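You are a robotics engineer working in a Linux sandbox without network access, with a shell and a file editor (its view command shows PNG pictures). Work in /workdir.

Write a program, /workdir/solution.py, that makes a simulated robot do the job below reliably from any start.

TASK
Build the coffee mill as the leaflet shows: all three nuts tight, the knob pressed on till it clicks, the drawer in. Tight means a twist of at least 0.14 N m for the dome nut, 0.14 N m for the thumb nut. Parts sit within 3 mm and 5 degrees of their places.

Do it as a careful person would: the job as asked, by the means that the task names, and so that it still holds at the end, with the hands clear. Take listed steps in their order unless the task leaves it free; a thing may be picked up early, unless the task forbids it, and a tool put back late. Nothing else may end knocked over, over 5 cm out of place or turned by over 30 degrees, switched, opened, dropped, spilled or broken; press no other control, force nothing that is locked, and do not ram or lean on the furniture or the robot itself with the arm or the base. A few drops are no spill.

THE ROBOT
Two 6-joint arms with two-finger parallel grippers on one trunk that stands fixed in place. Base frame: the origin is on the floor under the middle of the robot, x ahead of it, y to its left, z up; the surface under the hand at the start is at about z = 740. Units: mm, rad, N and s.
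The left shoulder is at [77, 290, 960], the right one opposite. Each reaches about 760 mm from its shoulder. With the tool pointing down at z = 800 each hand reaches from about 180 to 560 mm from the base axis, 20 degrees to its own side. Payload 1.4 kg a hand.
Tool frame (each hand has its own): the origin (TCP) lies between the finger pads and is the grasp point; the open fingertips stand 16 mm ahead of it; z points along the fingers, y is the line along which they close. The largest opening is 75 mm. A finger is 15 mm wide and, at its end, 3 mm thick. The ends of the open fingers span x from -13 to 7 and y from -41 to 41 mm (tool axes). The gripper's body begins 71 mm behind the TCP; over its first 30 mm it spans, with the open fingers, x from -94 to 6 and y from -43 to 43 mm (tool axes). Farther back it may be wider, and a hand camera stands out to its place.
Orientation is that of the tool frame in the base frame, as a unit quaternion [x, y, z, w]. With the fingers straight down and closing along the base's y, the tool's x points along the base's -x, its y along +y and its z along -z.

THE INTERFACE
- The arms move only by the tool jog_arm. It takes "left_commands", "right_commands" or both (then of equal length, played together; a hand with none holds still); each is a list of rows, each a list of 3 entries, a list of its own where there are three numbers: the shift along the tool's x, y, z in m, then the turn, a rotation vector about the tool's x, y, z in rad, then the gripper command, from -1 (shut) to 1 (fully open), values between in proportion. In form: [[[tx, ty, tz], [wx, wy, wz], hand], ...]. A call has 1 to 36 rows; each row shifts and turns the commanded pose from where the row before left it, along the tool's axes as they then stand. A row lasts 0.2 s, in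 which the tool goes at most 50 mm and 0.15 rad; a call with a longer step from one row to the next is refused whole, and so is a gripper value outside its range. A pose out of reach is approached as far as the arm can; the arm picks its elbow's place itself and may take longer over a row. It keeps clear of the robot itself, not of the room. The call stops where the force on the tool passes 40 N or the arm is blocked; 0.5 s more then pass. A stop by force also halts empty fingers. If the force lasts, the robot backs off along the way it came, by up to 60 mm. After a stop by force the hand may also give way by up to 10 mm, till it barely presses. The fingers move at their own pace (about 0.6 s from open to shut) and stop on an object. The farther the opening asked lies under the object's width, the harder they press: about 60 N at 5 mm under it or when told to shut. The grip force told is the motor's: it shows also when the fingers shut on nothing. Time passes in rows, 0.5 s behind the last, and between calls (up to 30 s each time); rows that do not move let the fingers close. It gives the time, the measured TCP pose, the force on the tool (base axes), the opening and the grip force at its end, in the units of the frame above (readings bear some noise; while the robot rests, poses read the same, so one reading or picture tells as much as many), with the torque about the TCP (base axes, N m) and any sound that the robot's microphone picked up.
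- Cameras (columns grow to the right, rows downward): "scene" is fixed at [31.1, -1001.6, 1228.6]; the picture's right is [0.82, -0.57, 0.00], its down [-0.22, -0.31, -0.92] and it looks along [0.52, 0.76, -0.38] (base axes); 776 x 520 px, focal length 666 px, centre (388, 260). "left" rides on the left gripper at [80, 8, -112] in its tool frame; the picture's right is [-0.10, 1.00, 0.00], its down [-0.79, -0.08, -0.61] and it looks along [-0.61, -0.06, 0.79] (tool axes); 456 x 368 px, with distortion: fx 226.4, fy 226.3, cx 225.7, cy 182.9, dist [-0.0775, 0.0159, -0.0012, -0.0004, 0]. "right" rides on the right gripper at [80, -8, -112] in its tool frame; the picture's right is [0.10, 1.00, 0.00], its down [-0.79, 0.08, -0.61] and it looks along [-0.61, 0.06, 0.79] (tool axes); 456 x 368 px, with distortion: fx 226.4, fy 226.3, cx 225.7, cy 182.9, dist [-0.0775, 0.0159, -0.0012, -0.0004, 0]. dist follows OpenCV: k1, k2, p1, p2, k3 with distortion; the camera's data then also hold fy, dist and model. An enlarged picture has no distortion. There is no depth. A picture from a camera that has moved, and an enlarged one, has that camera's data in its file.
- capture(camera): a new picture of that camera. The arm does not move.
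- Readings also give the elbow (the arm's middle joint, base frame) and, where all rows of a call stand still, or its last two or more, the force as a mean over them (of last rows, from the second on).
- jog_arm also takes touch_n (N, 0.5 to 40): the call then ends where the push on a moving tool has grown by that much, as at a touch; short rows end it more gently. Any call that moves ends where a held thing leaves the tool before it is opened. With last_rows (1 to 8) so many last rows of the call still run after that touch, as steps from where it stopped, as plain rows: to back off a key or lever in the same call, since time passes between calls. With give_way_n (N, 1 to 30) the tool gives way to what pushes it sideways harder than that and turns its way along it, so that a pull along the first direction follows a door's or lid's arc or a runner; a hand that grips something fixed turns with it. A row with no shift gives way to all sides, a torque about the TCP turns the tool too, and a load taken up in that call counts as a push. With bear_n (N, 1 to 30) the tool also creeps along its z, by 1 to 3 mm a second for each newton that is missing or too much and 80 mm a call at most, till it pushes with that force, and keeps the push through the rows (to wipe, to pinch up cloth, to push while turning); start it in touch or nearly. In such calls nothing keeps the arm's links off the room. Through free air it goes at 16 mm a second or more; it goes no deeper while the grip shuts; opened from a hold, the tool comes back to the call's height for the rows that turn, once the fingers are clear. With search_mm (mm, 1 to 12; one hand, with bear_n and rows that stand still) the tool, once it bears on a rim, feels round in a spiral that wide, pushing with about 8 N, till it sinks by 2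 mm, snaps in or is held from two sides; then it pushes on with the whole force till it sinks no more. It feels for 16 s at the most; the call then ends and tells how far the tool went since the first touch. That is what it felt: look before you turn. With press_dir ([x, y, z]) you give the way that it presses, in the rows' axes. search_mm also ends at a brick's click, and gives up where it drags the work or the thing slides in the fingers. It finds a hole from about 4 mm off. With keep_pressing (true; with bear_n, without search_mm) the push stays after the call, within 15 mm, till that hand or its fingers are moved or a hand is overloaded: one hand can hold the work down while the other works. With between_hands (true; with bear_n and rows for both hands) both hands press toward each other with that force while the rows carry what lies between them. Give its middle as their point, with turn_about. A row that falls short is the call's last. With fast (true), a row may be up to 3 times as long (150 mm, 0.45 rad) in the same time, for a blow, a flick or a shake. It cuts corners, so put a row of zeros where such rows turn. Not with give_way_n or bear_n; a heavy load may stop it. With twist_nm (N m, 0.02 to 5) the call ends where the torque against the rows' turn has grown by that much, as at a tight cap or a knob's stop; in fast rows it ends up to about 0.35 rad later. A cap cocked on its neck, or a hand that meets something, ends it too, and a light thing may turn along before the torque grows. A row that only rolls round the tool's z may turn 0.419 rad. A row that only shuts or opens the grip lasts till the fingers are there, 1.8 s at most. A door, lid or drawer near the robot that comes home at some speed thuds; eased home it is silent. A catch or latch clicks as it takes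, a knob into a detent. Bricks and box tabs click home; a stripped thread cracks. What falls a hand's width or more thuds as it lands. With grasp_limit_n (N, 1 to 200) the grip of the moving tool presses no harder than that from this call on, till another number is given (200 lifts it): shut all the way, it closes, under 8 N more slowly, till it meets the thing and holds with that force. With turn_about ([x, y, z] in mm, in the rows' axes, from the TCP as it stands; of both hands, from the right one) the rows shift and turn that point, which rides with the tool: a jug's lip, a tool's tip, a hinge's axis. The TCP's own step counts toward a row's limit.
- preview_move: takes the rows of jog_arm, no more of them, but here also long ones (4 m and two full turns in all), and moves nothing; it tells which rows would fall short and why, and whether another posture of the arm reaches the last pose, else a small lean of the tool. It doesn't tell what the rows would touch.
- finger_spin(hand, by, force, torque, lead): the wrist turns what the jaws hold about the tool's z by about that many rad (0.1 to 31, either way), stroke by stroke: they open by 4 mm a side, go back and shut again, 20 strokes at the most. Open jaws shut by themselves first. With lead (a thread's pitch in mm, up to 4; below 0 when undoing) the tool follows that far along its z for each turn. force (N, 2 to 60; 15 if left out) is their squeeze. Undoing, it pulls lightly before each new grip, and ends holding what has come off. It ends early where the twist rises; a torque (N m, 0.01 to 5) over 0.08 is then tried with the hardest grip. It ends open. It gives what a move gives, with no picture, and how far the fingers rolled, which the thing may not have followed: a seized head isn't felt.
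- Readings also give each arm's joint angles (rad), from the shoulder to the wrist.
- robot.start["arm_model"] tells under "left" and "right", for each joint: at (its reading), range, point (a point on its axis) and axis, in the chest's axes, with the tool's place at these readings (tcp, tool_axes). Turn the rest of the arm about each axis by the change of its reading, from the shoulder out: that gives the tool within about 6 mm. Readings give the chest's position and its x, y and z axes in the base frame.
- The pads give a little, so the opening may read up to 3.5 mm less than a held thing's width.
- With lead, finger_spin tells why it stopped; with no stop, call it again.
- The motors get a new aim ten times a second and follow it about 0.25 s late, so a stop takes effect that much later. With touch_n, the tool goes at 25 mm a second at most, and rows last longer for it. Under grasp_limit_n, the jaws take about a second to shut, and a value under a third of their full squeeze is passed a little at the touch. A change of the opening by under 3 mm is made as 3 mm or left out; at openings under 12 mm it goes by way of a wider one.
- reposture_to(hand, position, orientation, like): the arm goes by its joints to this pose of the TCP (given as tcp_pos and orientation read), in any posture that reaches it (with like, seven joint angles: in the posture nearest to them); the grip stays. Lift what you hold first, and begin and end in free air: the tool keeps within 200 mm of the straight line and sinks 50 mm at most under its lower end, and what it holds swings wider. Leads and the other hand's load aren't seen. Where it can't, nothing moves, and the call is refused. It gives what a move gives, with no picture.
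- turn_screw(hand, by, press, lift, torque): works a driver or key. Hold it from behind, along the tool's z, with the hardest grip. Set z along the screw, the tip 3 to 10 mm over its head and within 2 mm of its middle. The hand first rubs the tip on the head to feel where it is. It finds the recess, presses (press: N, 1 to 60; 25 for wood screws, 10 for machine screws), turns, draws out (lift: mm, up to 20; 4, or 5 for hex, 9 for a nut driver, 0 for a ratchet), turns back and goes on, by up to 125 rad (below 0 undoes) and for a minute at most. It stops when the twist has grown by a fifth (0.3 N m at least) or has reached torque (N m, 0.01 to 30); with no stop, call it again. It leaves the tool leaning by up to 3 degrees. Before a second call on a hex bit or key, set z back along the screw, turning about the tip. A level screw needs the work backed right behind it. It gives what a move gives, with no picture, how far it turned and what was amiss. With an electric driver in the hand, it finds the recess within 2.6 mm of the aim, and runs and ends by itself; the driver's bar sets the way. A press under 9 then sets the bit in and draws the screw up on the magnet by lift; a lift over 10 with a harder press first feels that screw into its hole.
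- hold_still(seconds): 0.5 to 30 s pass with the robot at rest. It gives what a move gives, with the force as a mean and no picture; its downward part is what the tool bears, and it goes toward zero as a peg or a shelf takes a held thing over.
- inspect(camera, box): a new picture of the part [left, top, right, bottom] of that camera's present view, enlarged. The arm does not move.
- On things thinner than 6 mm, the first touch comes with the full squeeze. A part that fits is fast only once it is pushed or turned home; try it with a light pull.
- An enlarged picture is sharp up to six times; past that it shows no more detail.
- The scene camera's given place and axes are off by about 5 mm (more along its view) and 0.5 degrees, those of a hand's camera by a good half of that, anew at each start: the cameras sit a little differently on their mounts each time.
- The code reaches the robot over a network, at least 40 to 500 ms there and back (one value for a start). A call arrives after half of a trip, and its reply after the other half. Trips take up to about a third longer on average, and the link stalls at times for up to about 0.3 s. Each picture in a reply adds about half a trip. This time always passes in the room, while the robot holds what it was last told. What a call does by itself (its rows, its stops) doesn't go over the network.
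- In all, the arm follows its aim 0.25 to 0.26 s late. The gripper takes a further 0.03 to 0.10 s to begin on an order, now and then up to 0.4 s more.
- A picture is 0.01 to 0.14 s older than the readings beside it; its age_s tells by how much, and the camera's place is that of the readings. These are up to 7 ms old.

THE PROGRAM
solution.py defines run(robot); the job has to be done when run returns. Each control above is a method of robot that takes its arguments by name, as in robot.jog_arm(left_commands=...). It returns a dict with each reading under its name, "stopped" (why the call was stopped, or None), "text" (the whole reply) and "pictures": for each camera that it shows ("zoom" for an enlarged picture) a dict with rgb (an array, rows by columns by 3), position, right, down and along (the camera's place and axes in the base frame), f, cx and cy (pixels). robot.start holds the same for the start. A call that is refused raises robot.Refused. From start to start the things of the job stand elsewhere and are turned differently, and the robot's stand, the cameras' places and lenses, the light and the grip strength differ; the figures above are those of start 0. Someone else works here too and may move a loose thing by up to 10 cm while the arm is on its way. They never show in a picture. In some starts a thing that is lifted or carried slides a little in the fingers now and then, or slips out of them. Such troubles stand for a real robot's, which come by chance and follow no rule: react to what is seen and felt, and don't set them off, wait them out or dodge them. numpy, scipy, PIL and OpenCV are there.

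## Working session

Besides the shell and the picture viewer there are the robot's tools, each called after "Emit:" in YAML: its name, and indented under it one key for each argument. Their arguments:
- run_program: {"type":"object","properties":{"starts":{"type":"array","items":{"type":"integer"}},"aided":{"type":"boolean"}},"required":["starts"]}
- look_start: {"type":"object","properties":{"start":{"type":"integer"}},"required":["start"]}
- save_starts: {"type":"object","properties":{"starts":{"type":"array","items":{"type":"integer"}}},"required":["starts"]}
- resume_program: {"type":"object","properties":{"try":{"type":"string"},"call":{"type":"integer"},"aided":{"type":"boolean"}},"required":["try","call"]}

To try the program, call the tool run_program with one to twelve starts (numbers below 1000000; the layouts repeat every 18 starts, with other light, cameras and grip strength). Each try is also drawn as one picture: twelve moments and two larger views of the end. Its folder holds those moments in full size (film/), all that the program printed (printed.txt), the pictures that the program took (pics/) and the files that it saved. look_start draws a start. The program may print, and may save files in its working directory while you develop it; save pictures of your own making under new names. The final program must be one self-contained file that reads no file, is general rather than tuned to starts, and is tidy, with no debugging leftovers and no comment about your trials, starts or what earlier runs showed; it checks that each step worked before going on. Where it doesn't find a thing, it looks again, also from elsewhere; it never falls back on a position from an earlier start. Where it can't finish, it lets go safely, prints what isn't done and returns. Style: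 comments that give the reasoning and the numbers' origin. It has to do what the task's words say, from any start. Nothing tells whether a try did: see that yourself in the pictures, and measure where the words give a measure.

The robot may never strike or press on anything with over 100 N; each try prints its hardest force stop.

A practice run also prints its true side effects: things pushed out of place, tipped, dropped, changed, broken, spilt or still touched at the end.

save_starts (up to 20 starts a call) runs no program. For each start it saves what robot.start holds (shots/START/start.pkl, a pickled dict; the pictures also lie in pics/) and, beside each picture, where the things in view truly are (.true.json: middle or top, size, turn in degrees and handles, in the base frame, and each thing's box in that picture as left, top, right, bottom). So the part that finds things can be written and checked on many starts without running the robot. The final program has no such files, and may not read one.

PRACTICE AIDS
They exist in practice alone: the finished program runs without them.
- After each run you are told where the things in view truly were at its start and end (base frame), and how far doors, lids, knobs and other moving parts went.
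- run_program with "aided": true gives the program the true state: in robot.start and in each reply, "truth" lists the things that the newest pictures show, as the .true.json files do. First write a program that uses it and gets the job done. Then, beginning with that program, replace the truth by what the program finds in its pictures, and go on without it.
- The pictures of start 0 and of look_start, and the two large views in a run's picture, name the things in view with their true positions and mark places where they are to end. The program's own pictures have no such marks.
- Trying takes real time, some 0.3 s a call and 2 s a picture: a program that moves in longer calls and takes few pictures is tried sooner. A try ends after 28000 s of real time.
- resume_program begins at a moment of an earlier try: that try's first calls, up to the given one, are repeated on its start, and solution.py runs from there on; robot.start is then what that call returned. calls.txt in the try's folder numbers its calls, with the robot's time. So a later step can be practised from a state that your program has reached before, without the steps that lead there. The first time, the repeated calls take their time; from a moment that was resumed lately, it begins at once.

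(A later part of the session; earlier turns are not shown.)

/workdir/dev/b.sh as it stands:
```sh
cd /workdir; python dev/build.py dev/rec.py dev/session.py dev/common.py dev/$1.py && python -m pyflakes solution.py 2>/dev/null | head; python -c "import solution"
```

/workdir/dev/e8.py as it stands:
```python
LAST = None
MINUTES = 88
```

```bash
cd /workdir && cat src/60_hands.py
```

```text
# ---------------------------------------------------------------------------------------------
# Handling things
# ---------------------------------------------------------------------------------------------

PARK = np.array([-1.3, 0.1, 1.6, 1.4, 1.57, 0])     # an arm swung out to its side
SURVEY = np.array([(-0.8, 0.05, 1.7, 1.45, 1.57, 0.2), (-0.6, 0.65, 1.1, 1.25, 1.45, 0.6),
                   (0, 0.75, 0.95, 1.25, 1.7, -0.5), (0.45, 0.7, 1.0, 1.25, 1.57, 0.2),
                   (0.9, 0.25, 1.6, 1.4, 1.4, 0.4), (0.3, 0.0, 1.75, 1.45, 1.7, -0.6),
                   (0, 0.3, 1.5, 1.35, 1.85, -1.65), (0, -0.15, 1.8, 1.3, 1.4, 0.05),
                   (0.1, 0.4, 1.4, 1.35, 1.57, 1.4)])
SEEN = 0.25                         # of its outline; where a thing is, 0.35 to 0.9 is borne out, else up to 0.15
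STANDING = np.diag([6, 6, 0, 0, 0, 0.08])[:, [0, 1, 5]]     # how a thing on the table may be off


class Hands:
    """Both arms, with the eyes that guide them."""

    HOVER = 40 * EZ                 # over a grasp, where the hand stops to look
    SWEEP = 135.0                   # mm round the TCP that a turning hand needs, and some to spare
    ELBOW_ROOM = 50.0               # mm beside the box, for the hand to take a thing there

    def __init__(self, robot):
        self.robot = robot
        self.lane = None                # the box's way to where the mill is built
        self.surveys = 0
        self.stock = [Thing(name) for name in INVENTORY]
        self.left, self.right = self.arms = [Arm(robot, side) for side in ("left", "right")]
        self.eyes = Eyes(robot)
        self.bench = Bench(self.arms)

    def survey(self):
        """Pictures of the whole table. The first survey also maps it, and calibrates by the map."""
        eyes, shots = self.eyes, []
        new = eyes.map.edges is None
        elsewhere = np.sin(2.4 * self.surveys) * np.array([0.2, 0, 0, 0, 0, 0.2])
        self.surveys += 1
        for arm in sorted(self.arms, key=lambda arm: -norm(arm.chain.base - eyes.scene.eye)):
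            self.park(self.other(arm))
            arm.opening = Arm.OPEN
            stations = [q for q in SURVEY + elsewhere if min(self.bench.headroom(arm, [arm.true_pose(q)])) > 25]
            for q in stations:
                arm.bias = np.zeros(6)
                self.travel(arm, q)
                if new and arm not in eyes.mounted:
                    eyes.find_mount(arm)
                shots.append((arm, eyes.capture(arm) if new else eyes.look(arm), arm.q, arm.slack))
        # The arm nearer to the scene camera came last, and now gets out of its sight.
        self.travel(arm, min([PARK, *stations], key=lambda q: eyes.hidden_by(arm.body(q))))
        tiles = eyes.scene_tiles([TRUNK] + [arm.body(arm.q) for arm in self.arms])
        if new:
            eyes.calibrate(tiles, shots)
        return tiles + [view for _, view, _, _ in shots]

    def take_stock(self):
        """Find all that lies on the table. What is fitted stays on the box, and the stand is screwed down."""
        finder, box, doubtful = Finder(self.eyes.map, self.survey()), self.stock[0], {}
        before, fitted = box.T, [thing for thing in self.stock if thing.seat is not None]
        for thing in [box] + fitted + [thing for thing in self.stock[1:] if thing not in fitted]:
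            if thing in fitted:
                thing.T = box.T @ thing.seat
            elif thing.name != "stand" or thing.T is None:
                guesses = finder.find(thing)
                score, T = guesses[0] if guesses else (0, None)
                thing.T = T if score > 0.6 else None        # true parts score 0.5 to 1.5, false ones up to 0.6
                if score < 0.75 or thing.fallen:
                    doubtful[thing] = [T for _, T in guesses[:4]]
            if thing is box and fitted:
                box.T = before if box.T is None else max(box.T @ turns(4), key=lambda T: T[:, 0] @ before[:, 0])
            if thing.T is not None:
                finder.explain(thing.shape, thing.T)
        self.bench.things = [thing for thing in self.stock if thing.T is not None]
        for thing, guesses in doubtful.items():
            if thing is not box:
                self.look_closer(thing, guesses)
                self.bench.things = [thing for thing in self.stock if thing.T is not None]
        self.note("stock", *[x for thing in self.stock for x in (thing.name, thing.T)])

    def look_closer(self, thing, guesses):
        """Settle by pictures from nearby at which of the guesses a thing lies, if at any."""
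        results = [(0.3, None)]
        for T in guesses:
            found, thing.T = thing.T, T
            idle = max(self.arms, key=lambda arm: norm(arm.chain.base - thing.middle))
            self.park(idle)
            arm = self.bench.room(thing.shape, T, [thing]) > -5 and self.watch(idle, thing.middle, [thing], True)
            if arm:
                view = self.close_up(arm, self.eyes.look(arm), thing.middle + block(*[thing.shape.radius + 8] * 2, [0]))
                results.append(seek_thing(thing, [view], self.blockers(thing)))
                self.note("closer", thing, *results[-1], view)
            elif found is T:
                results.append((0.4, T))
            if results[-1][0] > 0.45:
                break
        thing.T = max(results, key=first)[1]

    def other(self, arm):
        return self.right if arm is self.left else self.left

    # Moving

    def travel(self, arm, q):
        """Through free air; slowly with a part, so that it doesn't roll far if it slips."""
        for _ in range(2):
            wanted = 15 + 2 * arm.load      # the arm sags under a load
            stations = self.bench.route(arm, q, wanted) or self.bench.route(arm, q, wanted / 3)
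            if stations is None:
                raise Trouble(f"the {arm.side} hand finds no free way")
            stopped = arm.follow(arm.sweep_to(stations, 0.35 if arm.held else 1), surely=True)
            self.carry(arm)
            if stopped != "out of reach":
                break
        if stopped:
            raise Trouble(f"the {arm.side} arm was stopped on its way ({stopped})")

    def go(self, arm, T):
        self.park(self.other(arm))
        arm.bias = np.zeros(6)
        self.travel(arm, arm.angles(T))

    def park(self, arm):
        """Swing an arm out of the way, unless its fingers are shut on something."""
        if abs(arm.q[0] - PARK[0]) > 0.1 and not (arm.opening == 0 and arm.width > 1):
            arm.bias = np.zeros(6)
            self.travel(arm, PARK)

    def slide(self, arm, T, speed=60, **options):
        stopped = arm.follow(arm.line_to(T, speed), **options)
        self.carry(arm)
        return stopped

    def rise(self, arm, height):
        """Straight up as far as the arm gets, and on from there with the shoulder alone."""
        start = arm.T
        part = next((part for part in (1, 0.7, 0.4) if arm.reaches(shifted(start, part * height * EZ))), 0)
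        if part:
            self.slide(arm, shifted(start, part * height * EZ), free=arm.held is None)
        if part < 1:
            rest = (1 - part) * height / arm.levers(arm.q, (0, 0, 0))[2, 1]
            arm.follow(arm.sweep_to([arm.q + np.eye(6)[1] * rest], 0.4))
            self.carry(arm)

    def carry(self, arm):
        thing = arm.held
        if thing:
            thing.T = arm.T @ arm.hold
            if arm.width < 0.3 * arm.gripped:
                arm.held, arm.load, thing.fallen = None, 0.0, True
                if thing.seat is None:
                    thing.T = thing.lay()
                raise Trouble(f"the {thing.name} has slipped out of the fingers")

    def grip(self, arm, opening, **options):
        arm.opening = opening
        arm.play([arm.command] * 3, False, **options)
        arm.gripped = arm.width

    # Seeing

    def close_up(self, arm, wide, points):
        return self.eyes.enlarged(arm.side, wide, points, 8)

    def blockers(self, thing, part_of=None):
        """What may hide a thing."""
        return [(shape, T) for shape, T in self.bench.solids([thing, part_of], whole=False)
                if shape.distance(T, thing.middle) < 200]

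    def refit(self, thing, views, freedom, reach, part_of=None, starts=None):
        """Correct a thing's pose by the views; gives the share of its outline that they bear out.

        Of several starts, the first is preferred a little."""
        blockers = self.blockers(thing, part_of)
        fits = [fit(thing.shape, start, views, freedom, reach, blockers) for start in starts or [thing.T]]
        T, borne = fits[np.argmax([borne - 0.02 * (k > 0) for k, (_, borne) in enumerate(fits)])]
        self.note("refit", thing, T, borne, views, blockers)
        if borne > SEEN:
            thing.T = T
        return borne

    def find_again(self, thing, views):
        """Seek a thing on the table within a few centimetres of where it should be."""
        borne, T = seek_thing(thing, views, self.blockers(thing))
        self.note("refit", thing, T, borne, views, self.blockers(thing))
        if borne < SEEN:
            thing.mistakes.append(thing.middle)
            self.miss(thing)
        thing.T = T

    @staticmethod
    def miss(thing):
        if thing.seat is not None and not thing.home:
            thing.seat, thing.fallen = None, True
        raise Trouble(f"the {thing.name} is not where it should be")

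    def note(self, *what):
        pass

    def watch(self, arm, point, but, near=False):
        """Bring the other hand's camera to where it sees the point across the first one's view,
        out of that hand's way unless it may come near. Gives the other arm, or None if it can't."""
        other = self.other(arm)
        other.opening = Arm.OPEN
        home = np.arctan2(*(other.chain.base - point)[1::-1])
        across = unit((apply(arm.T, arm.mount[:3, 3]) - point)[:2])
        probes = point + block(9, 9, (-6, 10))
        solids, options = self.bench.solids(but, other), []
        for swing, slope, distance in product(np.radians(range(-60, 61, 20)),
                                              np.radians((35, 45, 55) if near else (20, 30, 40)),
                                              (240, 300, 390) if near else (270, 330, 390)):
            way = heading(home + swing)
            eye = point + distance * (way * np.cos(slope) + EZ * np.sin(slope))
            # So leaned, the camera looks straight at the point and has much table below it.
            R = hand_axes(home + swing + np.pi, np.radians(53) - slope)
            tool = pose(eye - R @ other.mount[:3, 3], R)
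            aside = norm((apply(tool, gripper(Arm.OPEN).knots) - point)[:, :2]).min()
            q = other.chain.solve(tool)
            # The working arm may still move by some centimetres.
            if other.chain.margin(q) > 0.15 and (near or aside > self.SWEEP) and self.bench.apart(other, q) > 200:
                hidden = np.any([shape.hides(T, probes, eye) for shape, T in solids], 0).mean()
                if hidden < 0.8:
                    options.append((2 * hidden + (way[:2] @ across) ** 2 + abs(swing) / 4 + slope / 2
                                    + distance / 600, tool))
        for _, tool in sorted(options, key=first):
            other.bias = np.zeros(6)
            if min(self.bench.headroom(other, [tool])) > 25 and other.reaches(tool):
                self.travel(other, other.angles(tool))
                return other
        self.note("no watcher", len(options))
        return None

    # Picking up and putting down

    def options(self, thing, places, approach, arms, grasps):
        return {(arm, grasp): (cost + grasp.cost / 2 + thing.tried.count((arm, grasp)) / 3, place)
                for arm in arms if grasps
                for grasp, (cost, place) in self.bench.holds(arm, thing, places, grasps, approach).items()}

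    def picks(self, thing):
        places = thing.T @ turns(ALIKE.get(thing.name, 24))
        return (self.options(thing, places, self.HOVER, self.arms, GRASPS[thing.name])
                or self.options(thing, places, self.HOVER, self.arms, ROUGH.get(thing.name, [])))

    def serving(self, thing, offers, places, most=16):
        """The cheapest few of each arm's offered grasps, as far as they work at one of the places too."""
        found = {}
        for arm in self.arms:
            grasps = sorted((g for a, g in offers if a is arm), key=lambda g: offers[arm, g][0])
            found |= self.options(thing, places, self.HOVER, [arm], grasps[:most])
        return found

    @staticmethod
    def best(picks, drops):
        """The cheapest grasp that serves at both ends: cost, arm, grasp, and the two places."""
        return min(((picks[key][0] + drops[key][0], *key, picks[key][1], drops[key][1])
                    for key in picks if key in drops), key=lambda way: way[0], default=None)

    def spots(self, thing):
        """Free places on the table for a thing, the handiest for the left arm first."""
        grid = self.eyes.map.coarse[::4, ::4].reshape(-1, 3)
        size = norm(apply(resting(thing.name), thing.shape.knots)[:, :2]).max()
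        reach = norm((grid - self.left.chain.base)[:, :2])
        cost = np.abs(reach - 380) + 0.15 * norm(grid - thing.middle)
        rim = self.eyes.map.inside(grid) - 0.6 * size
        cost += np.where(rim < 25, np.inf, np.maximum(70 - rim, 0))
        for other in self.bench.things:
            if other is not thing:
                room = other.shape.distance(other.T, grid + [0, 0, 8]) - size
                cost += np.where(room < 10, np.inf, 2 * np.maximum(45 - room, 0))
        cost[beside(self.lane, grid) < size + 25] = np.inf
        cost[beside(self.lane[-1:], grid) < size + self.ELBOW_ROOM] = np.inf
        return grid[[k for k in np.argsort(cost) if cost[k] < np.inf]]

    def relay(self, thing, picks, drops):
        """A way to set a thing down where it can be taken in one of the grasps that drops needs."""
        alike = turns(ALIKE.get(thing.name, 24))
        plain = is_round(thing.name, resting(thing.name))
        ways = []
        for count, spot in enumerate(self.spots(thing)[:400] if picks else []):
            for turn in turns(1 if plain else 12):
                places = pose(spot) @ turn @ resting(thing.name) @ alike
                there = self.best(picks, self.serving(thing, picks, places, 8))
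                onward = there and self.best(self.serving(thing, drops, places, 8), drops)
                if onward and self.bench.room(thing.shape, places[0], [thing]) > 8:
                    ways.append((there[0] + onward[0], *there[1:]))
            if len(ways) >= (1 if count > 120 else 3 if plain else 8):
                break
        return min(ways, key=lambda way: way[0], default=None)

    def fetch(self, thing, goals, approach, arms, grasps=None):
        """Take a thing so that one of the arms can bring it to one of the goals; gives both."""
        grasps = grasps or GRASPS[thing.name]
        for _ in range(8):
            if thing.upset:
                self.turn_over(thing)
                continue
            drops = self.options(thing, goals, approach, arms, grasps)
            picks = self.picks(thing)
            way = self.best(picks, drops)
            direct = way is not None
            # If no one move will do, it is at least laid where it offers a new and more upright grasp.
            way = way or self.relay(thing, picks, drops) or drops and self.relay(thing, picks, {
                (arm, grasp): (4 * (1 + (resting(thing.name) @ grasp.T)[2, 2]), None)
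                for arm, grasp in product(self.arms, GRASPS[thing.name]) if (arm, grasp) not in picks})
            self.note("plan", thing, len(picks), len(drops), direct, way)
            if not way:
                raise Trouble(f"no grasp was found for the {thing.name}")
            _, arm, grasp, thing.T, goal = way
            if self.pick(arm, thing, grasp):
                if direct:
                    return arm, goal
                self.put_down(arm, goal)
        raise Trouble(f"the {thing.name} could not be picked up")

    def move_aside(self, thing):
        """Gives whether there was a way to do it."""
        if thing.upset:
            self.turn_over(thing)
            return True
        picks = self.picks(thing)
        way = self.relay(thing, picks, {(self.left, g): (g.cost, None) for g in GRASPS[thing.name]})
        self.note("plan", thing, len(picks), 0, False, way)
        if way is not None:
            _, arm, grasp, thing.T, goal = way
            if self.pick(arm, thing, grasp):
                self.put_down(arm, goal)
        return way is not None

    def turn_over(self, thing):
        """Turn a fallen part as far towards upright as one grip allows; it tips the rest of the way."""
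        name, (turn, point, width) = thing.name, thing.upset
        low = max(apply(resting(name, turn), point)[2] - 8, 1.5)
        grasps = [Grasp(name, point, low, way + 90 * bool(turn[0]), lean, width, 8, turn=turn)
                  for way in (0, 180) for lean in (-45, -35, -20, 0, 20, 35, 45, 55)]
        grasps = [grasp for grasp in grasps if gripper(round(width) + 3).gap(grasp.T, thing.shape, np.eye(4)) > 0]
        places = thing.T @ turns(24 if is_round(name, thing.T) else 1)
        picks = self.options(thing, places, self.HOVER, self.arms, grasps)
        spots = self.spots(thing)[:160:10]
        for part in (*np.arange(0, 0.65, 0.05), 1):         # at worst it is only laid down handier
            tilted = turns(12) @ resting(name, tuple(part * np.array(turn)))
            places = np.vstack([pose(spot + 2 * EZ) @ tilted for spot in spots])
            way = self.best(picks, self.serving(thing, picks, places))
            if way:
                _, arm, grasp, thing.T, goal = way
                self.note("turning over", name, turn, part, arm.side, goal)
                if self.pick(arm, thing, grasp):
                    self.put_down(arm, goal)
                return
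        raise Trouble(f"the {name} cannot be turned over")

    def take(self, arm, thing, grasp, hover=HOVER):
        """Close the fingers on a thing; gives whether they hold it as meant."""
        arm.opening, arm.grasp = grasp.opening, grasp
        planned = thing.T @ grasp.T
        thing.tried.append((arm, grasp))
        self.go(arm, shifted(planned, hover))
        self.find_again(thing, [self.close_up(arm, self.eyes.look(arm), apply(thing.T, thing.shape.knots))])
        tool = thing.T @ grasp.T
        if norm(change_between(planned, tool)[3:]) > 0.4:       # it lies otherwise than was thought
            return False
        self.slide(arm, shifted(tool, 14 * EZ))
        arm.settle(shifted(tool, 14 * EZ), 3)
        self.slide(arm, tool, 25)
        arm.settle(tool, 1.3, (0, 0, TIP))
        self.grip(arm, 0)
        self.note("shut", arm, tool)
        rough = grasp in ROUGH.get(thing.name, [])
        excess = arm.width + 1.8 - grasp.width      # the pads give by about that much
        wider = 6.5 if rough or thing.name == "box" else 3
        if arm.width < 0.5 or not -max(wider, rough * grasp.width / 2) < excess < wider:
            self.grip(arm, grasp.opening)
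            self.rise(arm, self.HOVER[2])
            return False
        thing.tried.pop()
        # The fingers have pushed it to their middle, and perhaps turned it.
        across, pads = arm.T[:3, 1], apply(arm.T, (0, 0, TIP - 3))
        thing.T = shifted(thing.T, across * (across @ (arm.T - tool)[:3, 3]))
        if thing.name == "spindle":
            askew = np.arcsin(across @ thing.T[:3, 2]) * np.sign(np.cross(across, thing.T[:3, 2])[2])
            thing.T = pose(pads, rot(EZ * askew)) @ shifted(thing.T, -pads)
        arm.held, arm.hold = thing, inv(arm.T) @ thing.T
        arm.load_point = apply(arm.hold, thing.shape.middle)
        return True

    def pick(self, arm, thing, grasp):
        if not self.take(arm, thing, grasp):
            return False
        above, thing.seat, thing.home = shifted(arm.T, self.HOVER), None, False
        arm.bear(WEIGHT.get(thing.name, 0.1))
        self.rise(arm, self.HOVER[2])
        self.note("lifted", arm, above)
        if arm.reaches(above):
            arm.settle(above, 7, turn=0.06, tries=3)
        self.lift_off(arm)
        return True

    def lift_off(self, arm):
        """Raise a held thing straight up, if it is on the mill."""
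        thing, box = arm.held, self.stock[0]
        if beside(box.T[None], thing.middle[None]) < 25:
            top = max(apply(other.T, other.shape.knots)[:, 2].max() for other in self.bench.things
                      if other is box or other.seat is not None)
            for _ in range(4):
                rest = top + 5 - apply(thing.T, thing.shape.knots)[:, 2].min()
                if rest < 0:
                    return
                self.rise(arm, min(rest + 10, 60))
            raise Trouble(f"the {thing.name} does not come off the mill")

    def check_hold(self, arm, views):
        """The pads centre a thing, but it may slide and pivot between them, and roll onto a facet."""
        self.carry(arm)
        thing, axes, pads = arm.held, arm.T[:3, :3], apply(arm.T, (0, 0, 11))
        origin, axis = thing.T[:3, 3], thing.T[:3, 2]
        freedom = np.hstack([np.vstack([axes * [2, 0.4, 2], np.zeros((3, 3))]),
                             lever(axes.T, pads, origin) * [0.01, 0.03, 0.01],
                             lever([axis], origin, origin) * 0.02])
        starts = [pose(pads + slid * EZ, rot(pivot * axes[:, 1])) @ shifted(thing.T, -pads)
                  for slid, pivot in ((0, 0), (-4, 0), (0, 0.1), (0, -0.1))]
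        if thing.name == "hopper":
            starts += [thing.T @ pose(R=rot(EZ * roll)) for roll in np.linspace(-0.22, 0.22, 12)]
        if self.refit(thing, views, freedom, 3, starts=starts) < SEEN:
            raise Trouble(f"the {thing.name} is not seen between the fingers")
        self.refit(thing, views, freedom, 1.5)
        arm.hold = inv(arm.T) @ thing.T

    def put_down(self, arm, goal):
        thing = arm.held
        # However it has turned in the fingers, the hand keeps the heading that was planned for it.
        askew = rotvec((goal @ arm.grasp.T @ arm.hold @ inv(goal))[:3, :3])[2]
        middle = apply(goal, thing.shape.middle)
        goal = pose(middle, rot(EZ * askew)) @ shifted(goal, -middle)
        self.go(arm, shifted(goal @ inv(arm.hold), self.HOVER))
        self.eyes.look(arm)
        tool = goal @ inv(arm.hold)
        self.slide(arm, shifted(tool, 8 * EZ), free=False)
        arm.settle(shifted(tool, 8 * EZ), 3)
        self.slide(arm, shifted(tool, -1 * EZ), 20, free=False)
        self.note("down", arm, tool)
        self.release(arm)
        thing.T = shifted(goal, (thing.T - goal)[:3, 3] * [1, 1, 0])
        self.rise(arm, self.HOVER[2])
        self.find_again(thing, [self.eyes.look(arm)])

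    def release(self, arm):
        arm.bear(0)
        self.carry(arm)
        self.grip(arm, arm.grasp.opening)
        arm.held = None

    def lay_down(self, arm):
        thing = arm.held
        self.lift_off(arm)
        for spot in self.spots(thing)[:120]:
            places = [T for T in pose(spot) @ turns(12) @ resting(thing.name)
                      if self.bench.room(thing.shape, T, [thing]) > 8]
            for _, goal in self.options(thing, np.reshape(places, (-1, 4, 4)), self.HOVER, [arm], [arm.grasp]).values():
                return self.put_down(arm, goal)
        raise Trouble(f"there is no room to lay the {thing.name} down")

    def let_go(self, arm):
        """Empty a hand and draw it back. What is fitted stays, and the rest goes onto the table."""
        thing = arm.held
        if thing and thing.seat is None and thing.name != "box":
            where = inv(self.stock[0].T) @ thing.T
            # Drawn off the spindle, a part would take it along; let go of, it often slides home.
            if thing.name not in THREADED or norm(where[:2, 3]) > 8 or where[2, 3] > SPINDLE_TOP - 8 - THREADED[thing.name]:
                return self.lay_down(arm)
            thing.seat = where
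        arm.held, arm.load, arm.opening = None, 0.0, max(arm.opening, min(arm.width + 14, Arm.OPEN))
        arm.play([arm.q] * 4, False)
        if min(self.bench.headroom(arm, [arm.T])) < 20:
            if arm.T[2, 2] > -0.65:     # a hand that reaches in from the side goes back the same way
                self.slide(arm, shifted(arm.T, -45 * arm.T[:3, 2]))
            self.rise(arm, 45)
```

```bash
cd /workdir && cat src/72_mill.py src/74_nuts.py
```

```text
    # Measuring the mill

    def two_views(self, watcher, points):
        """Enlarged pictures of the points from the left hand and from the watching one."""
        wides = [(arm, self.eyes.look(arm)) for arm in (self.left, watcher) if arm]
        self.note("located", [wide.located for _, wide in wides])
        self.carry(self.left)
        return [self.close_up(arm, wide, points) for arm, wide in wides if wide.located or arm is self.left]

    def find_mill(self, watcher):
        box = self.part("box")
        if self.refit(box, self.two_views(watcher, apply(box.T, box.shape.knots)), STANDING, 6) < SEEN:
            self.miss(box)
        for thing in self.bench.things:
            if thing.seat is not None:
                thing.T = box.T @ thing.seat

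    def look_over(self, point, watched=True):
        """Bring the empty left hand's camera nearly over a point of the mill; gives the watcher."""
        arm = self.left
        outward = np.arctan2(*(point - arm.chain.base)[1::-1])
        arm.opening = Arm.OPEN
        tools = [pose(point + 35 * heading(outward) + rise * EZ, hand_axes(outward, lean))
                 for rise in (40, 70, 100, 130) for lean in (0, 0.1, 0.2, 0.3, 0.45)]
        # So high up, the wrist can't always bend straight down.
        self.go(arm, next((T for T in tools if arm.reaches(T) and min(self.bench.headroom(arm, [T])) > 10), tools[-1]))
        watcher = self.watch(arm, point, []) if watched else None
        self.find_mill(watcher)
        return watcher

    def fitted(self, thing):
        thing.seat = inv(self.part("box").T) @ thing.T

    def spindle_tip(self, views=()):
        """The spindle's pin stays in its bearing, but it may lean."""
        spindle = self.part("spindle")
        if views:
            self.refit(spindle, views, np.eye(6)[:, 3:5] * 0.02, 5)
            self.fitted(spindle)
        return apply(spindle.T, (0, 0, SPINDLE_TOP - SEATS["spindle"]))

    def sits_right(self, thing, watcher):
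        """See whether a part that was left on the mill is where it belongs."""
        box, name = self.part("box"), thing.name
        place = apply(self.part("crank").T, (*PIN, 0)) if name == "knob" else box.T[:3, 3]
        askew = wrap(yaw_of(thing.T) - yaw_of(box.T) - np.pi / 4, np.pi) if name == "hopper" else 0
        goal = upright(*place[:2], TABLE + SEATS[name], yaw_of(thing.T) - askew)
        if name == "crank":
            self.find_crank(watcher)
        else:
            starts = [thing.T] + [shifted(goal, rise * EZ) for rise in (0, 8, 16)]
            views = self.two_views(watcher, np.vstack([apply(T, thing.shape.knots) for T in starts]))
            if self.refit(thing, views, np.diag([1, 1, 2, 0.02, 0.02, 0.02]), 4, starts=starts) < SEEN:
                self.miss(thing)
        self.fitted(thing)
        off = change_between(goal, thing.T)
        self.note("left", inv(goal) @ thing.T, thing.seat)
        # The crank hangs down until its nut is on, and the knob stands proud until it has clicked.
        high, slant = {"crank": (5.5, 25), "knob": (6, 10)}.get(name, (2.5, 6))
        thing.home = norm(off[:2]) < 4 and abs(off[2]) < high and norm(off[3:5]) < np.radians(slant)
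        return thing.home

    def see_to(self, name, put_on):
        """Put a part on, unless it is on already and sits right."""
        thing = self.part(name)
        if thing.seat is None or not self.sits_right(thing, self.look_over(thing.middle)):
            put_on(name)

    # Fitting a part

    def bring(self, thing, seats, rise, grasps=None):
        """Fetch a part and hold it a little more than rise over one of its seats on the box.

        Gives its goal there, and the hand that watches."""
        box, arm = self.part("box"), self.left
        _, goal = self.fetch(thing, box.T @ seats, (rise + 8) * EZ, [arm], grasps)
        seat = inv(box.T) @ goal
        self.go(arm, self.over(goal, rise + 12))
        watcher = self.watch(arm, goal[:3, 3] + rise * EZ, [thing])
        self.find_mill(watcher)
        return box.T @ seat, watcher

    def over(self, goal, rise):
        """The left tool's pose that has the held part so high over the goal."""
        return shifted(goal, rise * EZ) @ inv(self.left.hold)

    def measure(self, watcher, *points):
        """See how the part sits in the fingers; gives the views, which also show the points."""
        arm = self.left
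        views = self.two_views(watcher, np.vstack([apply(arm.held.T, arm.held.shape.knots), *points]))
        self.check_hold(arm, views)
        return views

    def line_up(self, goal, rise, mouth=0.0, turn=0.02):
        arm = self.left
        self.slide(arm, self.over(goal, rise + 5), 40, free=False)
        self.eyes.look(arm)
        arm.settle(self.over(goal, rise + 2.5), 0.7, apply(arm.hold, (0, 0, mouth)), turn)
        self.note("before", arm, self.over(goal, rise))

    def enter(self, goal, watcher, rise, depth, mouth=0.0, turn=0.02, twist=0.0):
        """Lower the held part through a narrow place, which it meets so high over the goal.

        Where it sticks, a light push may let a chamfer guide it. Else it is lifted a little and
        tried again round about; one that only fits at the right turn also turned by steps of twist."""
        arm = self.left
        self.line_up(goal, rise, mouth, turn)
        for k in range(12):
            aim = nudged(goal, np.r_[0.6 * np.sqrt(max(k - 1, 0)) * heading(2.4 * k), twist * (k // 2) * (-1) ** k * EZ])
            if k % 3 == 1:
                self.measure(watcher)
            point, inside = apply(arm.hold, (0, 0, mouth)), self.over(aim, rise - depth)
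            if k:
                arm.settle(shifted(inside, ((arm.T - inside)[2, 3] + 3) * EZ), 0.6, point, turn)
            if not arm.creep(inside, point, 1.3 * turn) and not twist:
                arm.bear(arm.load - 4)
                arm.bear(arm.load + 4)
            self.carry(arm)
            if (apply(arm.T, point) - apply(inside, point))[2] < 1.2:
                return self.note("inside", arm, inside, k)
            self.note("stuck", arm, inside)
        raise Trouble(f"the {arm.held.name} does not go in")

    def set_home(self, goal, watcher, clear, *narrow, **how):
        """Lower the held part through its last narrow place and press it onto its seat. Then leave
        it there, rise clear of the mill, and see that it sits right."""
        arm, thing, weight = self.left, self.left.held, self.left.load
        for _ in range(2):
            self.enter(goal, watcher, *narrow, **how)
            self.slide(arm, self.over(goal, 0), 30, free=False)
            arm.bear(-4)
            self.note("pressed", arm, self.over(goal, 0))
            self.measure(watcher)
            self.note("seat", inv(goal) @ thing.T)
            if thing.T[2, 3] - goal[2, 3] < (6 if thing.name == "knob" else 2):
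                break
            arm.bear(weight)
        self.release(arm)
        self.fitted(thing)
        self.rise(arm, clear + 8)
        if not self.sits_right(thing, watcher):
            raise Trouble(f"the {thing.name} does not sit right")

    def set_spindle(self, name):
        clear = TOP - SEATS[name] + 5
        goal, watcher = self.bring(self.part(name), seats_of(name), clear)
        self.measure(watcher)
        self.set_home(goal, watcher, clear + 12, 7, 5)      # the pin is 7 mm long

    def over_spindle(self, name, seats, grasps=None):
        """Bring a part over the spindle's tip; gives its goal, that goal in line with the tip, and the watcher."""
        clear = SPINDLE_TOP - SEATS[name]
        goal, watcher = self.bring(self.part(name), seats, clear, grasps)
        tip = self.spindle_tip(self.measure(watcher, self.spindle_tip() - 25 * EZ))
        return goal, shifted(goal, (tip - goal[:3, 3]) * [1, 1, 0]), watcher

    def set_burr(self, name):
        goal, in_line, watcher = self.over_spindle(name, seats_of(name))
        clear = SPINDLE_TOP - SEATS[name]
        self.slide(self.left, self.over(in_line, clear + 5))
        self.slide(self.left, self.over(in_line, clear - 35))
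        self.set_home(goal, watcher, clear, TOP - SEATS[name], 5)

    def set_hopper(self, name):
        goal, in_line, watcher = self.over_spindle(name, seats_of(name, 2, np.pi / 4))
        clear, box = SPINDLE_TOP - SEATS[name], self.part("box")
        self.enter(in_line, watcher, clear - BOSS, SHOULDERS, BOSS)
        # Its holes leave the studs 0.7 mm all round, so both are measured again from close by.
        self.slide(self.left, self.over(goal, STUD_TOP - TOP + 10), 40, free=False)
        seat = inv(box.T) @ goal
        self.find_mill(watcher)
        self.measure(watcher)
        self.set_home(box.T @ seat, watcher, clear, STUD_TOP - TOP, 4, turn=0.007, twist=0.008)

    def set_lid(self, name):
        _, in_line, watcher = self.over_spindle(name, seats_of(name))
        clear = SPINDLE_TOP - SEATS[name]
        self.slide(self.left, self.over(in_line, clear + 5))
        # Its bore is wide for the spindle, but narrow for the hopper's boss, on which the sleeve sits.
        self.set_home(in_line, watcher, clear, SEATS["sleeve"] - SEATS[name] - LID_BORE, 6, LID_BORE)

    def slip_on(self, name):
        _, in_line, watcher = self.over_spindle(name, seats_of(name))
        clear = SPINDLE_TOP - SEATS[name]
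        self.set_home(in_line, watcher, clear, clear, SHOULDERS)

    # The nuts

    def free_turn(self, nut, seat):
        """The first and last heading of the longest stroke that the left hand can give a nut."""
        arm, grasp = self.left, GRASPS[nut.name][0]
        hand, solids = gripper(LOOSE, True), self.bench.solids([nut], arm)
        if self.right.held is None:     # then it will make way
            solids.pop()

        def free(yaw):
            tools = [upright(*seat[:3, 3] + rise * EZ, yaw) @ grasp.T for rise in (2, 7)]
            return all(arm.reaches(T) and min(hand.gap(T, *solid) for solid in solids) > 2 for T in tools)

        outward = np.arctan2(*(seat[:3, 3] - arm.chain.base)[1::-1])
        runs = [list(run) for fits, run in groupby(outward + np.radians(range(120, -121, -5)), free) if fits]
        run = max(runs, key=len, default=[])
        if len(run) < 10:
            raise Trouble(f"there is no room to turn the {nut.name}")
        return run[0], run[-1]

    def stroke(self, nut, seat, last, step):
        """Grip the nut and turn it on to the heading last; gives whether it met resistance.

        Its height is reckoned from the turns, which is surer than a picture from one side."""
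        arm = self.left
        centre, yaw = nut.T[:3, 3], yaw_of(arm.T @ arm.hold)
        start = upright(*centre, yaw) @ inv(arm.hold)
        path = arm.arc_to(start, centre, -clockwise(yaw, last), step, PITCH)
        commands = arm.led(path)
        # The joints' friction is taken up first, or it would pass for the nut's resistance.
        arm.opening = 0
        arm.play([arm.angles(start, 0.0) + 0.8 * (commands[0] - path[0])] * 3, False)
        if not NUT_WIDTHS[0] < arm.width < NUT_WIDTHS[1]:
            raise Trouble(f"the fingers have missed the {nut.name}")
        stopped = arm.play([*commands, commands[-1]], False, fast=True, twist_nm=0.12)
        turned = clockwise(yaw, yaw_of(arm.T @ arm.hold))
        nut.T = upright(*centre[:2], max(centre[2] - PITCH * turned / (2 * np.pi), seat[2, 3]), yaw - turned)
        self.note("stroke", arm, nut.T @ inv(arm.hold), arm.torque, np.degrees(turned))
        return stopped is not None

    def turn_back(self, nut, first, step):
        arm = self.left
        arm.opening = LOOSE
        arm.play([arm.q] * 2, False)
        arm.follow(arm.arc_to(nut.T @ inv(arm.hold), nut.T[:3, 3], clockwise(first, yaw_of(nut.T), 1.5), step), fast=True)
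        nut.T = upright(*nut.T[:3, 3], first)
        self.note("back", arm, nut.T @ inv(arm.hold))

    def tighten(self, nut, last):
        """Turn on by degrees until the wrist feels the twist; False if the nut turns freely after all."""
        arm, free = self.left, 0
        while clockwise(yaw_of(nut.T), last) > 0.05 and free < 4:
            before = arm.angles(nut.T @ inv(arm.hold), 0.0)
            # Once the nut is hard down, the twist grows by 4 N m for each radian of the command.
            nut.T = nut.T @ pose(R=rot(-EZ * np.clip((1.3 * TIGHT - arm.torque[2]) / 4, 0.03, 0.08)))
            q = arm.angles(nut.T @ inv(arm.hold), 0.0)
            arm.play([q + arm.band * np.clip((q - before) / 0.002, -1, 1)] * 2, False)
            self.note("twist", arm, nut.T @ inv(arm.hold), arm.torque)
            if arm.torque[2] > TIGHT:
                return True
            free += arm.torque[2] < 0.13
        return False

    def caught(self):
        """Whether the thread holds the nut against a light tug aside."""
        arm, start = self.left, self.left.T
        tug = 9 * start[:3, 1] + 3 * EZ
        self.slide(arm, shifted(start, tug), 30, free=False)
        self.note("tug", arm, start)
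        return (arm.T - start)[:3, 3] @ unit(tug) < 4.5

    def start_nut(self, seat, clear):
        """Set the held nut on the tip of its thread, which is so long, and turn it till it catches."""
        arm, nut = self.left, self.left.held
        first, last = self.free_turn(nut, seat)
        for k in range(6):
            aim = upright(*seat[:3, 3] + 0.8 * np.sqrt(k) * heading(2.4 * k), first - 0.05)
            arm.follow(arm.arc_to(arm.T, nut.T[:3, 3], clockwise(first - 0.05, yaw_of(nut.T), 1.5), 0.12))
            self.line_up(aim, clear)
            arm.creep(self.over(aim, clear - 0.5), arm.hold[:3, 3])
            self.note("on tip", arm, self.over(aim, clear))
            # Under a light push, and stirred a little, its chamfer finds the tip.
            tool = arm.T
            arm.bear(-3)
            arm.follow([arm.angles(shifted(tool, 1.2 * heading(angle) * (angle < 6.5)), 0.0)
                        for angle in np.arange(0, 8, 0.7)], free=False)
            self.carry(arm)
            self.note("wiggled", arm, self.over(aim, clear))
            nut.T, arm.held = shifted(aim, (clear - 1.2) * EZ), None
            self.fitted(nut)
            self.stroke(nut, seat, last, 0.12)
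            arm.bear(0)
            if self.caught():
                return
            nut.seat, arm.held = None, nut
            self.rise(arm, 10)
        raise Trouble(f"the {nut.name} does not catch its thread")

    def run_down(self, nut, seat):
        """Screw on a nut that has caught its thread; the left hand is round it."""
        arm = self.left
        arm.hold = inv(GRASPS[nut.name][0].T)
        first, last = self.free_turn(nut, seat)
        self.note("range", np.degrees([first, last]))
        for count in range(int(9 * 2 * np.pi / (first - last))):    # the longest thread takes seven turns
            self.turn_back(nut, first, 0.25 if count else 0.12)
            if count % 4 == 0:
                self.eyes.look(arm)
            arm.settle(nut.T @ inv(arm.hold), 2.5, (0, 0, TIP), 0.035)
            for _ in range(3):
                met = clockwise(yaw_of(nut.T), last) > 0.4 and self.stroke(nut, seat, last, 0.25)
                self.fitted(nut)
                if met and self.tighten(nut, last):
                    return
        raise Trouble(f"the {nut.name} does not get tight")

    def find_nut(self, nut, seat, watcher):
        """See how high a nut stands on its thread."""
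        starts = [nut.T] + [upright(*seat[:3, 3] + rise * EZ) for rise in (0, 3, 6)]
        views = self.two_views(watcher, np.vstack([apply(T, nut.shape.knots) for T in starts]))
        if self.refit(nut, views, np.eye(6)[:, :3] * [0.5, 0.5, 2], 3, starts=starts) < SEEN:
            self.miss(nut)
        self.note("nut", inv(seat) @ nut.T)
        self.fitted(nut)

    def return_to_nut(self, nut):
        """Bring the open left hand round a nut that is on its thread."""
        arm, grasp = self.left, GRASPS[nut.name][0]
        nut.T = upright(*nut.T[:3, 3], np.mean(self.free_turn(nut, nut.T)))
        arm.opening = LOOSE
        self.go(arm, shifted(nut.T @ grasp.T, 25 * EZ))
        self.eyes.look(arm)
        arm.settle(shifted(nut.T @ grasp.T, 20 * EZ), 2.5)
        self.slide(arm, nut.T @ grasp.T, 25)

    def leave_nut(self, nut, seat, watcher):
        """The seat is given on the box, which the last twist may have shifted."""
        arm, box = self.left, self.part("box")
        arm.opening = LOOSE
        arm.play([arm.q] * 3, False)
        self.rise(arm, 35)
        self.find_mill(watcher)
        self.find_nut(nut, box.T @ seat, watcher)
        nut.home = (nut.seat - seat)[2, 3] < 2.2
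        if not nut.home:
            raise Trouble(f"the {nut.name} is not down on its seat")

    def set_thumb_nut(self, stud):
        box, seat = self.part("box"), pose((*stud, SEATS["thumb nut"]))
        for nut in self.bench.named("thumb nut"):
            if nut.seat is not None and norm((nut.seat - seat)[:2, 3]) < 8:
                watcher = self.look_over(nut.middle + 50 * EZ, False)
                self.find_nut(nut, box.T @ seat, watcher)
                goal = upright(*nut.T[:2, 3], TABLE + SEATS["thumb nut"])
                self.return_to_nut(nut)
                break
        else:
            nut, clear = self.part("thumb nut"), STUD_TOP - SEATS["thumb nut"]
            start = self.free_turn(nut, box.T @ seat)[0] - yaw_of(box.T)
            seats = np.array([seat @ upright(0, 0, 0, start - less) for less in (0.1, 0.3)])
            # From 20 mm over the stud, the hand's own camera still sees it under the nut.
            goal, watcher = self.bring(nut, seats, clear + 18, GRASPS["thumb nut"][:1])
            tip = Thing("stud", box.T @ pose((*stud, 0)))
            self.refit(tip, self.measure(watcher, apply(tip.T, tip.shape.knots)),
                       np.eye(6)[:, :3] * [1.5, 1.5, 0.3], 3, box)
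            goal = shifted(goal, (tip.T - goal)[:3, 3] * [1, 1, 0])
            self.start_nut(goal, clear)
        self.run_down(nut, goal)
        self.leave_nut(nut, seat, watcher)
```

```bash
cd /workdir && cat src/76_top.py; cat /tmp/mock4.txt | tail -20
```

```text
    # The crank, its nut and its knob

    def find_square(self):
        """The turn from the box's x to the nearest flat of the spindle's square."""
        spindle, box = self.part("spindle"), self.part("box")
        watcher = self.look_over(self.spindle_tip())
        views = self.two_views(watcher, [self.spindle_tip(), self.spindle_tip() - 15 * EZ])
        square = Thing("square", upright(*self.spindle_tip(views)[:2], spindle.T[2, 3]))
        self.refit(square, views, np.diag([0.6, 0.6, 0.4, 0, 0, 0.05]), 1, spindle,
                   [square.T @ turn for turn in turns(72)[:18]])
        return wrap(yaw_of(square.T) - yaw_of(box.T), np.pi / 2)

    def crank_error(self):
        """The turn that would bring the crank to where the leaflet shows it."""
        return wrap(yaw_of(self.part("box").T) - yaw_of(self.part("crank").T))

    def swing_crank(self):
        """With the left hand on the crank's nut or knob."""
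        arm, crank, angle = self.left, self.part("crank"), self.crank_error()
        if abs(angle) > 0.03:
            grip = inv(arm.T) @ crank.T
            arm.follow(arm.arc_to(arm.T, crank.T[:3, 3], angle, 0.05), free=False)
            crank.T = upright(*crank.T[:3, 3], yaw_of(arm.T @ grip))
            self.fitted(crank)
            self.carry(arm)
            self.note("swung", arm, arm.T, np.degrees([angle, wrap(yaw_of(self.part("box").T) - yaw_of(crank.T))]))

    def set_crank(self, name):
        """On the flat that points it at the right arm, which has to hold it for the nut."""
        box = self.part("box")
        towards = np.arctan2(*(self.right.chain.base - box.T[:3, 3])[1::-1]) + 0.2 - yaw_of(box.T)
        yaw = towards + wrap(self.find_square() - towards, np.pi / 2)
        _, in_line, watcher = self.over_spindle(name, seats_of(name, 1, yaw))
        clear = SPINDLE_TOP - SEATS[name]
        self.set_home(in_line, watcher, clear + 10, clear, clear - 4, turn=0.015, twist=0.06)

    def hold_crank(self):
        """The right hand takes the crank's pin, from the side so as to stay under the left one,
        and lifts the crank level."""
        arm, crank = self.right, self.part("crank")
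        level = upright(*self.spindle_tip()[:2], TABLE + SEATS["crank"] - 1, yaw_of(crank.T))
        ways = [(sum(costs), grasp) for grasp in STEADY for costs in [
            [cost for T in (crank.T, level) for cost, _ in self.bench.holds(
                arm, crank, T[None], [grasp], -40 * (T @ grasp.T)[:3, 2]).values()] + [2 * grasp.cost]]
                if len(costs) == 3]
        if not ways:
            raise Trouble("the crank cannot be held")
        arm.grasp = min(ways, key=lambda way: way[0])[1]
        arm.opening, tool = arm.grasp.opening, crank.T @ arm.grasp.T
        self.note("steady", STEADY.index(arm.grasp), len(ways))
        self.go(arm, shifted(tool, -40 * tool[:3, 2]))
        self.eyes.look(arm)
        self.slide(arm, shifted(tool, 4 * tool[:3, 2]), 30)
        arm.settle(shifted(tool, 4 * tool[:3, 2]), 2.5, turn=0.04)
        self.grip(arm, 0)
        self.note("shut", arm, tool)
        arm.held, arm.hold = crank, inv(arm.T) @ crank.T
        if arm.width < 2:
            raise Trouble("the right hand has missed the crank")
        self.slide(arm, level @ inv(arm.hold), 20, free=False)
        self.note("level", arm, level @ inv(arm.hold))

    def let_go_of_crank(self):
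        arm = self.right
        arm.play([arm.q], False)
        self.release(arm)
        self.slide(arm, shifted(arm.T, -50 * arm.T[:3, 2]))

    def set_dome_nut(self):
        nut, box, name = self.part("dome nut"), self.part("box"), "dome nut"
        if nut.seat is None:
            outward = np.arctan2(*(box.T[:3, 3] - self.left.chain.base)[1::-1])
            seats = seats_of(name, 1, outward + 0.3 - yaw_of(box.T))
            _, in_line, watcher = self.over_spindle(name, seats, GRASPS[name][:1])
            self.find_crank(watcher)
            self.hold_crank()
            self.start_nut(in_line, SPINDLE_TOP - SEATS[name])
        else:
            watcher = self.look_over(nut.middle)
            self.find_nut(nut, upright(*self.spindle_tip()[:2], TABLE + SEATS[name]), watcher)
            in_line = upright(*nut.T[:2, 3], TABLE + SEATS[name])
            self.find_crank(watcher)
            self.hold_crank()
            self.return_to_nut(nut)
        self.run_down(nut, in_line)
        self.let_go_of_crank()
        self.park(self.right)
        # By its tight nut the crank is turned on to where the leaflet shows it.
        if self.crank_error() < -0.2:       # but only the way that the nut is tightened
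            self.turn_back(nut, np.mean(self.free_turn(nut, in_line)) - self.crank_error() / 2, 0.25)
            self.grip(self.left, 0)
            self.swing_crank()
        self.left.opening = LOOSE
        self.left.play([self.left.q] * 3, False)
        self.rise(self.left, 35)
        watcher = self.look_over(nut.middle)
        self.find_nut(nut, box.T @ pose(SEATS[name] * EZ), watcher)
        self.find_crank(watcher)
        # A crank that still hangs is not clamped.
        nut.home = nut.seat[2, 3] < SEATS[name] + 2.2 and self.part("crank").T[2, 0] > -np.radians(4)
        if not nut.home:
            raise Trouble("the dome nut is not down on the crank")

    def find_crank(self, watcher):
        """Until its nut is on, the crank hangs down by up to a quarter of a radian; and it may have swung round."""
        crank = self.part("crank")
        level = upright(*self.spindle_tip()[:2], TABLE + SEATS["crank"], yaw_of(crank.T))
        droops = [pose(15 * droop * EZ, rot(droop * EY)) for droop in (0, 0.12, 0.24)]
        for swing, enough in ((24, 0.5), (180, 0.4)):       # a true fit gives 0.55 to 0.85
            poses = [level @ pose(R=rot(EZ * yaw)) @ droop
                     for yaw in np.radians(sorted(range(-swing, swing + 1, 3), key=abs)) for droop in droops]
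            views = self.two_views(watcher, np.vstack([apply(T, crank.shape.knots) for T in poses]))
            poses.sort(key=lambda T: -agreement(crank.shape, T, views, grain=3).item())
            if self.refit(crank, views, np.diag([1, 1, 1, 0.04, 0.04, 0.1]), 5, starts=poses[:8]) > enough:
                return self.fitted(crank)
        self.miss(crank)

    def set_knob(self, name):
        crank = self.part("crank")
        seat = pose((*PIN, SEATS[name] - SEATS["crank"]))
        goal, watcher = self.bring(self.part(name), crank.seat @ seat @ turns(24), PIN_LENGTH + 12)
        self.find_crank(watcher)
        self.measure(watcher)
        self.set_home(upright(*(crank.T @ seat)[:3, 3], yaw_of(goal)), watcher, 30, PIN_LENGTH, 6)

    def press_knob(self):
        """Take the knob from above and press it home."""
        arm, knob, crank = self.left, self.part("knob"), self.part("crank")
        if not knob.home:
            self.see_to("knob", self.set_knob)
        outward = np.arctan2(*(knob.middle - arm.chain.base)[1::-1])
        knob.T = upright(*knob.T[:3, 3], outward)
        knob.home, knob.fallen = self.clicked, False
        if not self.take(arm, knob, PRESS, 27 * EZ):
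            raise Trouble("the knob was missed")
        arm.load_point = apply(arm.hold, (0, 0, 28))
        for force in (12, 20, 28, 36, 45):
            if not self.clicked:
                knob.home = self.clicked = arm.push(force)
                self.carry(arm)
                self.note("push", arm, knob.T @ PRESS.T, force, (inv(crank.T) @ knob.T)[:3, 3])
        if not self.clicked:
            raise Trouble("the knob does not click")
        self.swing_crank()
        self.release(arm)
        self.rise(arm, 38)
        self.fitted(knob)
        watcher = self.look_over(crank.middle + 35 * EZ)
        self.find_crank(watcher)
        self.note("crank", np.degrees(self.crank_error()))
        knob.T = crank.T @ pose((*PIN, SEATS["knob"] - SEATS["crank"]))
        self.fitted(knob)
        if abs(self.crank_error()) > np.radians(3.5):
            raise Trouble("the crank does not point as in the leaflet")

    # The drawer

    def pulled_out(self, distance, rise=0.0):
        """The drawer's pose when it stands out of the box by so much."""
        return self.part("box").T @ pose((0, -69.8 - distance, FLOOR + rise))

    def set_drawer(self):
        """Into its opening, which leaves 1.4 mm to each side and 3 mm above, as far as the hand can go."""
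        arm, drawer, box = self.left, self.part("drawer"), self.part("box")

        def tool(distance, rise=1.5):
            return self.pulled_out(distance, rise) @ inv(arm.hold)

        if drawer.seat is not None:
            return self.find_drawer(self.look_over(self.pulled_out(100, 90)[:3, 3], False))
        self.fetch(drawer, self.pulled_out(38, 2)[None], -95 * box.T[:3, 1], [arm], GRASPS["drawer"][:16])
        self.go(arm, tool(DEPTH + (30 if arm.reaches(tool(DEPTH + 30, 25)) else 18), 25))
        watcher = self.watch(arm, self.pulled_out(30, 50)[:3, 3], [drawer])
        for radius in (3, 6, 9):
            self.find_mill(watcher)
            self.measure(watcher)
            self.slide(arm, tool(DEPTH + 10, 3), 40, free=False)
            self.measure(watcher)
            end, (across, inwards, _) = apply(arm.hold, (0, DEPTH, 0)), box.T[:3, :3].T
            arm.settle(tool(DEPTH + 5), 0.7, end, 0.012)
            self.note("before", arm, tool(DEPTH + 5))
            if not arm.creep(tool(DEPTH - 5), end, 0.02, inwards):
                self.note("stuck", arm, tool(DEPTH - 5))
                arm.follow([arm.angles(shifted(tool(DEPTH - 9), radius * (angle < 7) * (
                    across * np.cos(angle) + EZ * np.sin(angle) / 2)), 0.0)
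                            for angle in np.arange(0, 8, 0.7)], free=False)
            self.note("drawer", arm, tool(DEPTH - 5))
            if (arm.T - tool(DEPTH))[:3, 3] @ inwards > 3:
                break
            self.slide(arm, tool(DEPTH + 15, 4), 30, free=False)
        else:
            raise Trouble("the drawer does not go in")
        for distance in (90, 64, 38):
            self.slide(arm, tool(distance), 25, free=False)
            self.note("drawer", arm, tool(distance))
            if norm((arm.T - tool(distance))[:3, 3]) > 14:
                self.slide(arm, tool(DEPTH + 20, 3), 25, free=False)
                raise Trouble("the drawer jams")
        self.release(arm)
        drawer.T = self.pulled_out(-(inv(self.pulled_out(0)) @ drawer.T)[1, 3])
        self.fitted(drawer)
        self.rise(arm, 45)
        self.find_drawer(watcher)

    def find_drawer(self, watcher):
        drawer, box = self.part("drawer"), self.part("box")
        along = np.c_[np.r_[10 * box.T[:3, 1], 0, 0, 0], np.diag([1.5, 1.5, 0.5, 0, 0, 0.015])]
        self.refit(drawer, self.two_views(watcher, apply(drawer.T, block(56, (-30, 0), (0, 41)))), along, 6)
        self.fitted(drawer)
        self.note("drawer at", drawer.seat)

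    def shut_drawer(self):
        arm, drawer, box = self.left, self.part("drawer"), self.part("box")
        inwards = box.T[:3, 1]
        R = hand_axes(yaw_of(box.T) + np.pi / 2, np.radians(40))
        face = apply(drawer.T, (0, -28, 21.5))
        way = -69.8 - drawer.seat[1, 3]
        tool = pose(face - R @ (-3, 0, TIP), R)
        arm.opening = 0
        self.go(arm, shifted(tool, -15 * inwards))
        self.eyes.look(arm)
        arm.settle(shifted(tool, -10 * inwards), 2)
        self.slide(arm, shifted(tool, (way - 6) * inwards), 25, free=False)
        self.note("pushed", arm, shifted(tool, way * inwards))
        self.slide(arm, shifted(tool, (way + 5) * inwards), 8, free=False)
        self.note("pushed", arm, shifted(tool, way * inwards))
        drawer.seat[1, 3] += (arm.T - tool)[:3, 3] @ inwards
        self.slide(arm, shifted(arm.T, -30 * inwards + 30 * EZ), free=False)
        self.look_over(self.pulled_out(100, 60)[:3, 3], False)      # from above, its depth shows
        self.find_drawer(None)
        drawer.home = drawer.seat[1, 3] > -69.8 - 2
        if not drawer.home:
            raise Trouble("the drawer is not shut")
```

```bash
cd /workdir && sleep 5; cat /tmp/mock4.txt | cut -c1-200 | tail -12; pgrep -f mock.py; sed -i 's/MINUTES = 88/MINUTES = 122/' dev/e8.py && sh dev/b.sh e8; grep -n 'MINUTES' solution.py; cat dev/rec.py | head -80
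```

```text
14532
14536
2949:        s.cap = _now() + 60 * MINUTES
3072:MINUTES = 122
# ---- development only ----
import pickle, time as _time, sys as _sys
np.set_printoptions(precision=2, suppress=True, linewidth=200)
_OUT = None
def dbg(*a):
    global _OUT
    if _OUT is None: _OUT = open('out.txt', 'w')
    print(*a, file=_OUT, flush=True)
_KEYS = ('time', 'chest', 'tcp_pos', 'orientation', 'wrist_', 'grip_width', 'grasp_force', 'joint angles', 'elbow', 'mean force', 'joints allow')
def extra(r):
    return ' | '.join(l for l in r['text'].split('\n') if not any(k in l[:28] for k in _KEYS))
class Cap(BaseException): pass
def _trim():
    import ctypes; ctypes.CDLL('libc.so.6').malloc_trim(0)
def _now():
    open('.now', 'w').write('x'); return __import__('os').path.getmtime('.now')
class Recorder:
    def __init__(s, robot):
        s.cap = _now() + 60 * MINUTES
        s.robot = robot; s.start = robot.start; s.Refused = robot.Refused; s.n = 0; s.log = []; s.t = 0
    def __getattr__(s, name):
        f = getattr(s.robot, name)
        def call(**k):
            if s.n % 10 == 0 and _now() > s.cap: raise Cap
            if s.n % 20 == 0: _trim()
            s.n += 1
            r = f(**k)
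            s.t = r.get('time', s.t)
            s.log.append((s.n, name, k, {a: b for a, b in r.items() if a != 'pictures'}))
            return r
        return call
def strip(v):
    import copy
    v = copy.copy(v)
    return dict(v.__dict__)
```

```bash
cd /workdir && while pgrep -f mock.py >/dev/null; do sleep 2; done; cat /tmp/mock4.txt | cut -c1-200 | tail -12
```

```text
box True 257; spindle True 85; ring burr True 76; hopper True 78; first thumb nut True 229; second thumb nut True 231; lid True 51; sleeve True 58; setting ring True 54; crank True 99; dome nut True 2
end 1674 cpu 51
```

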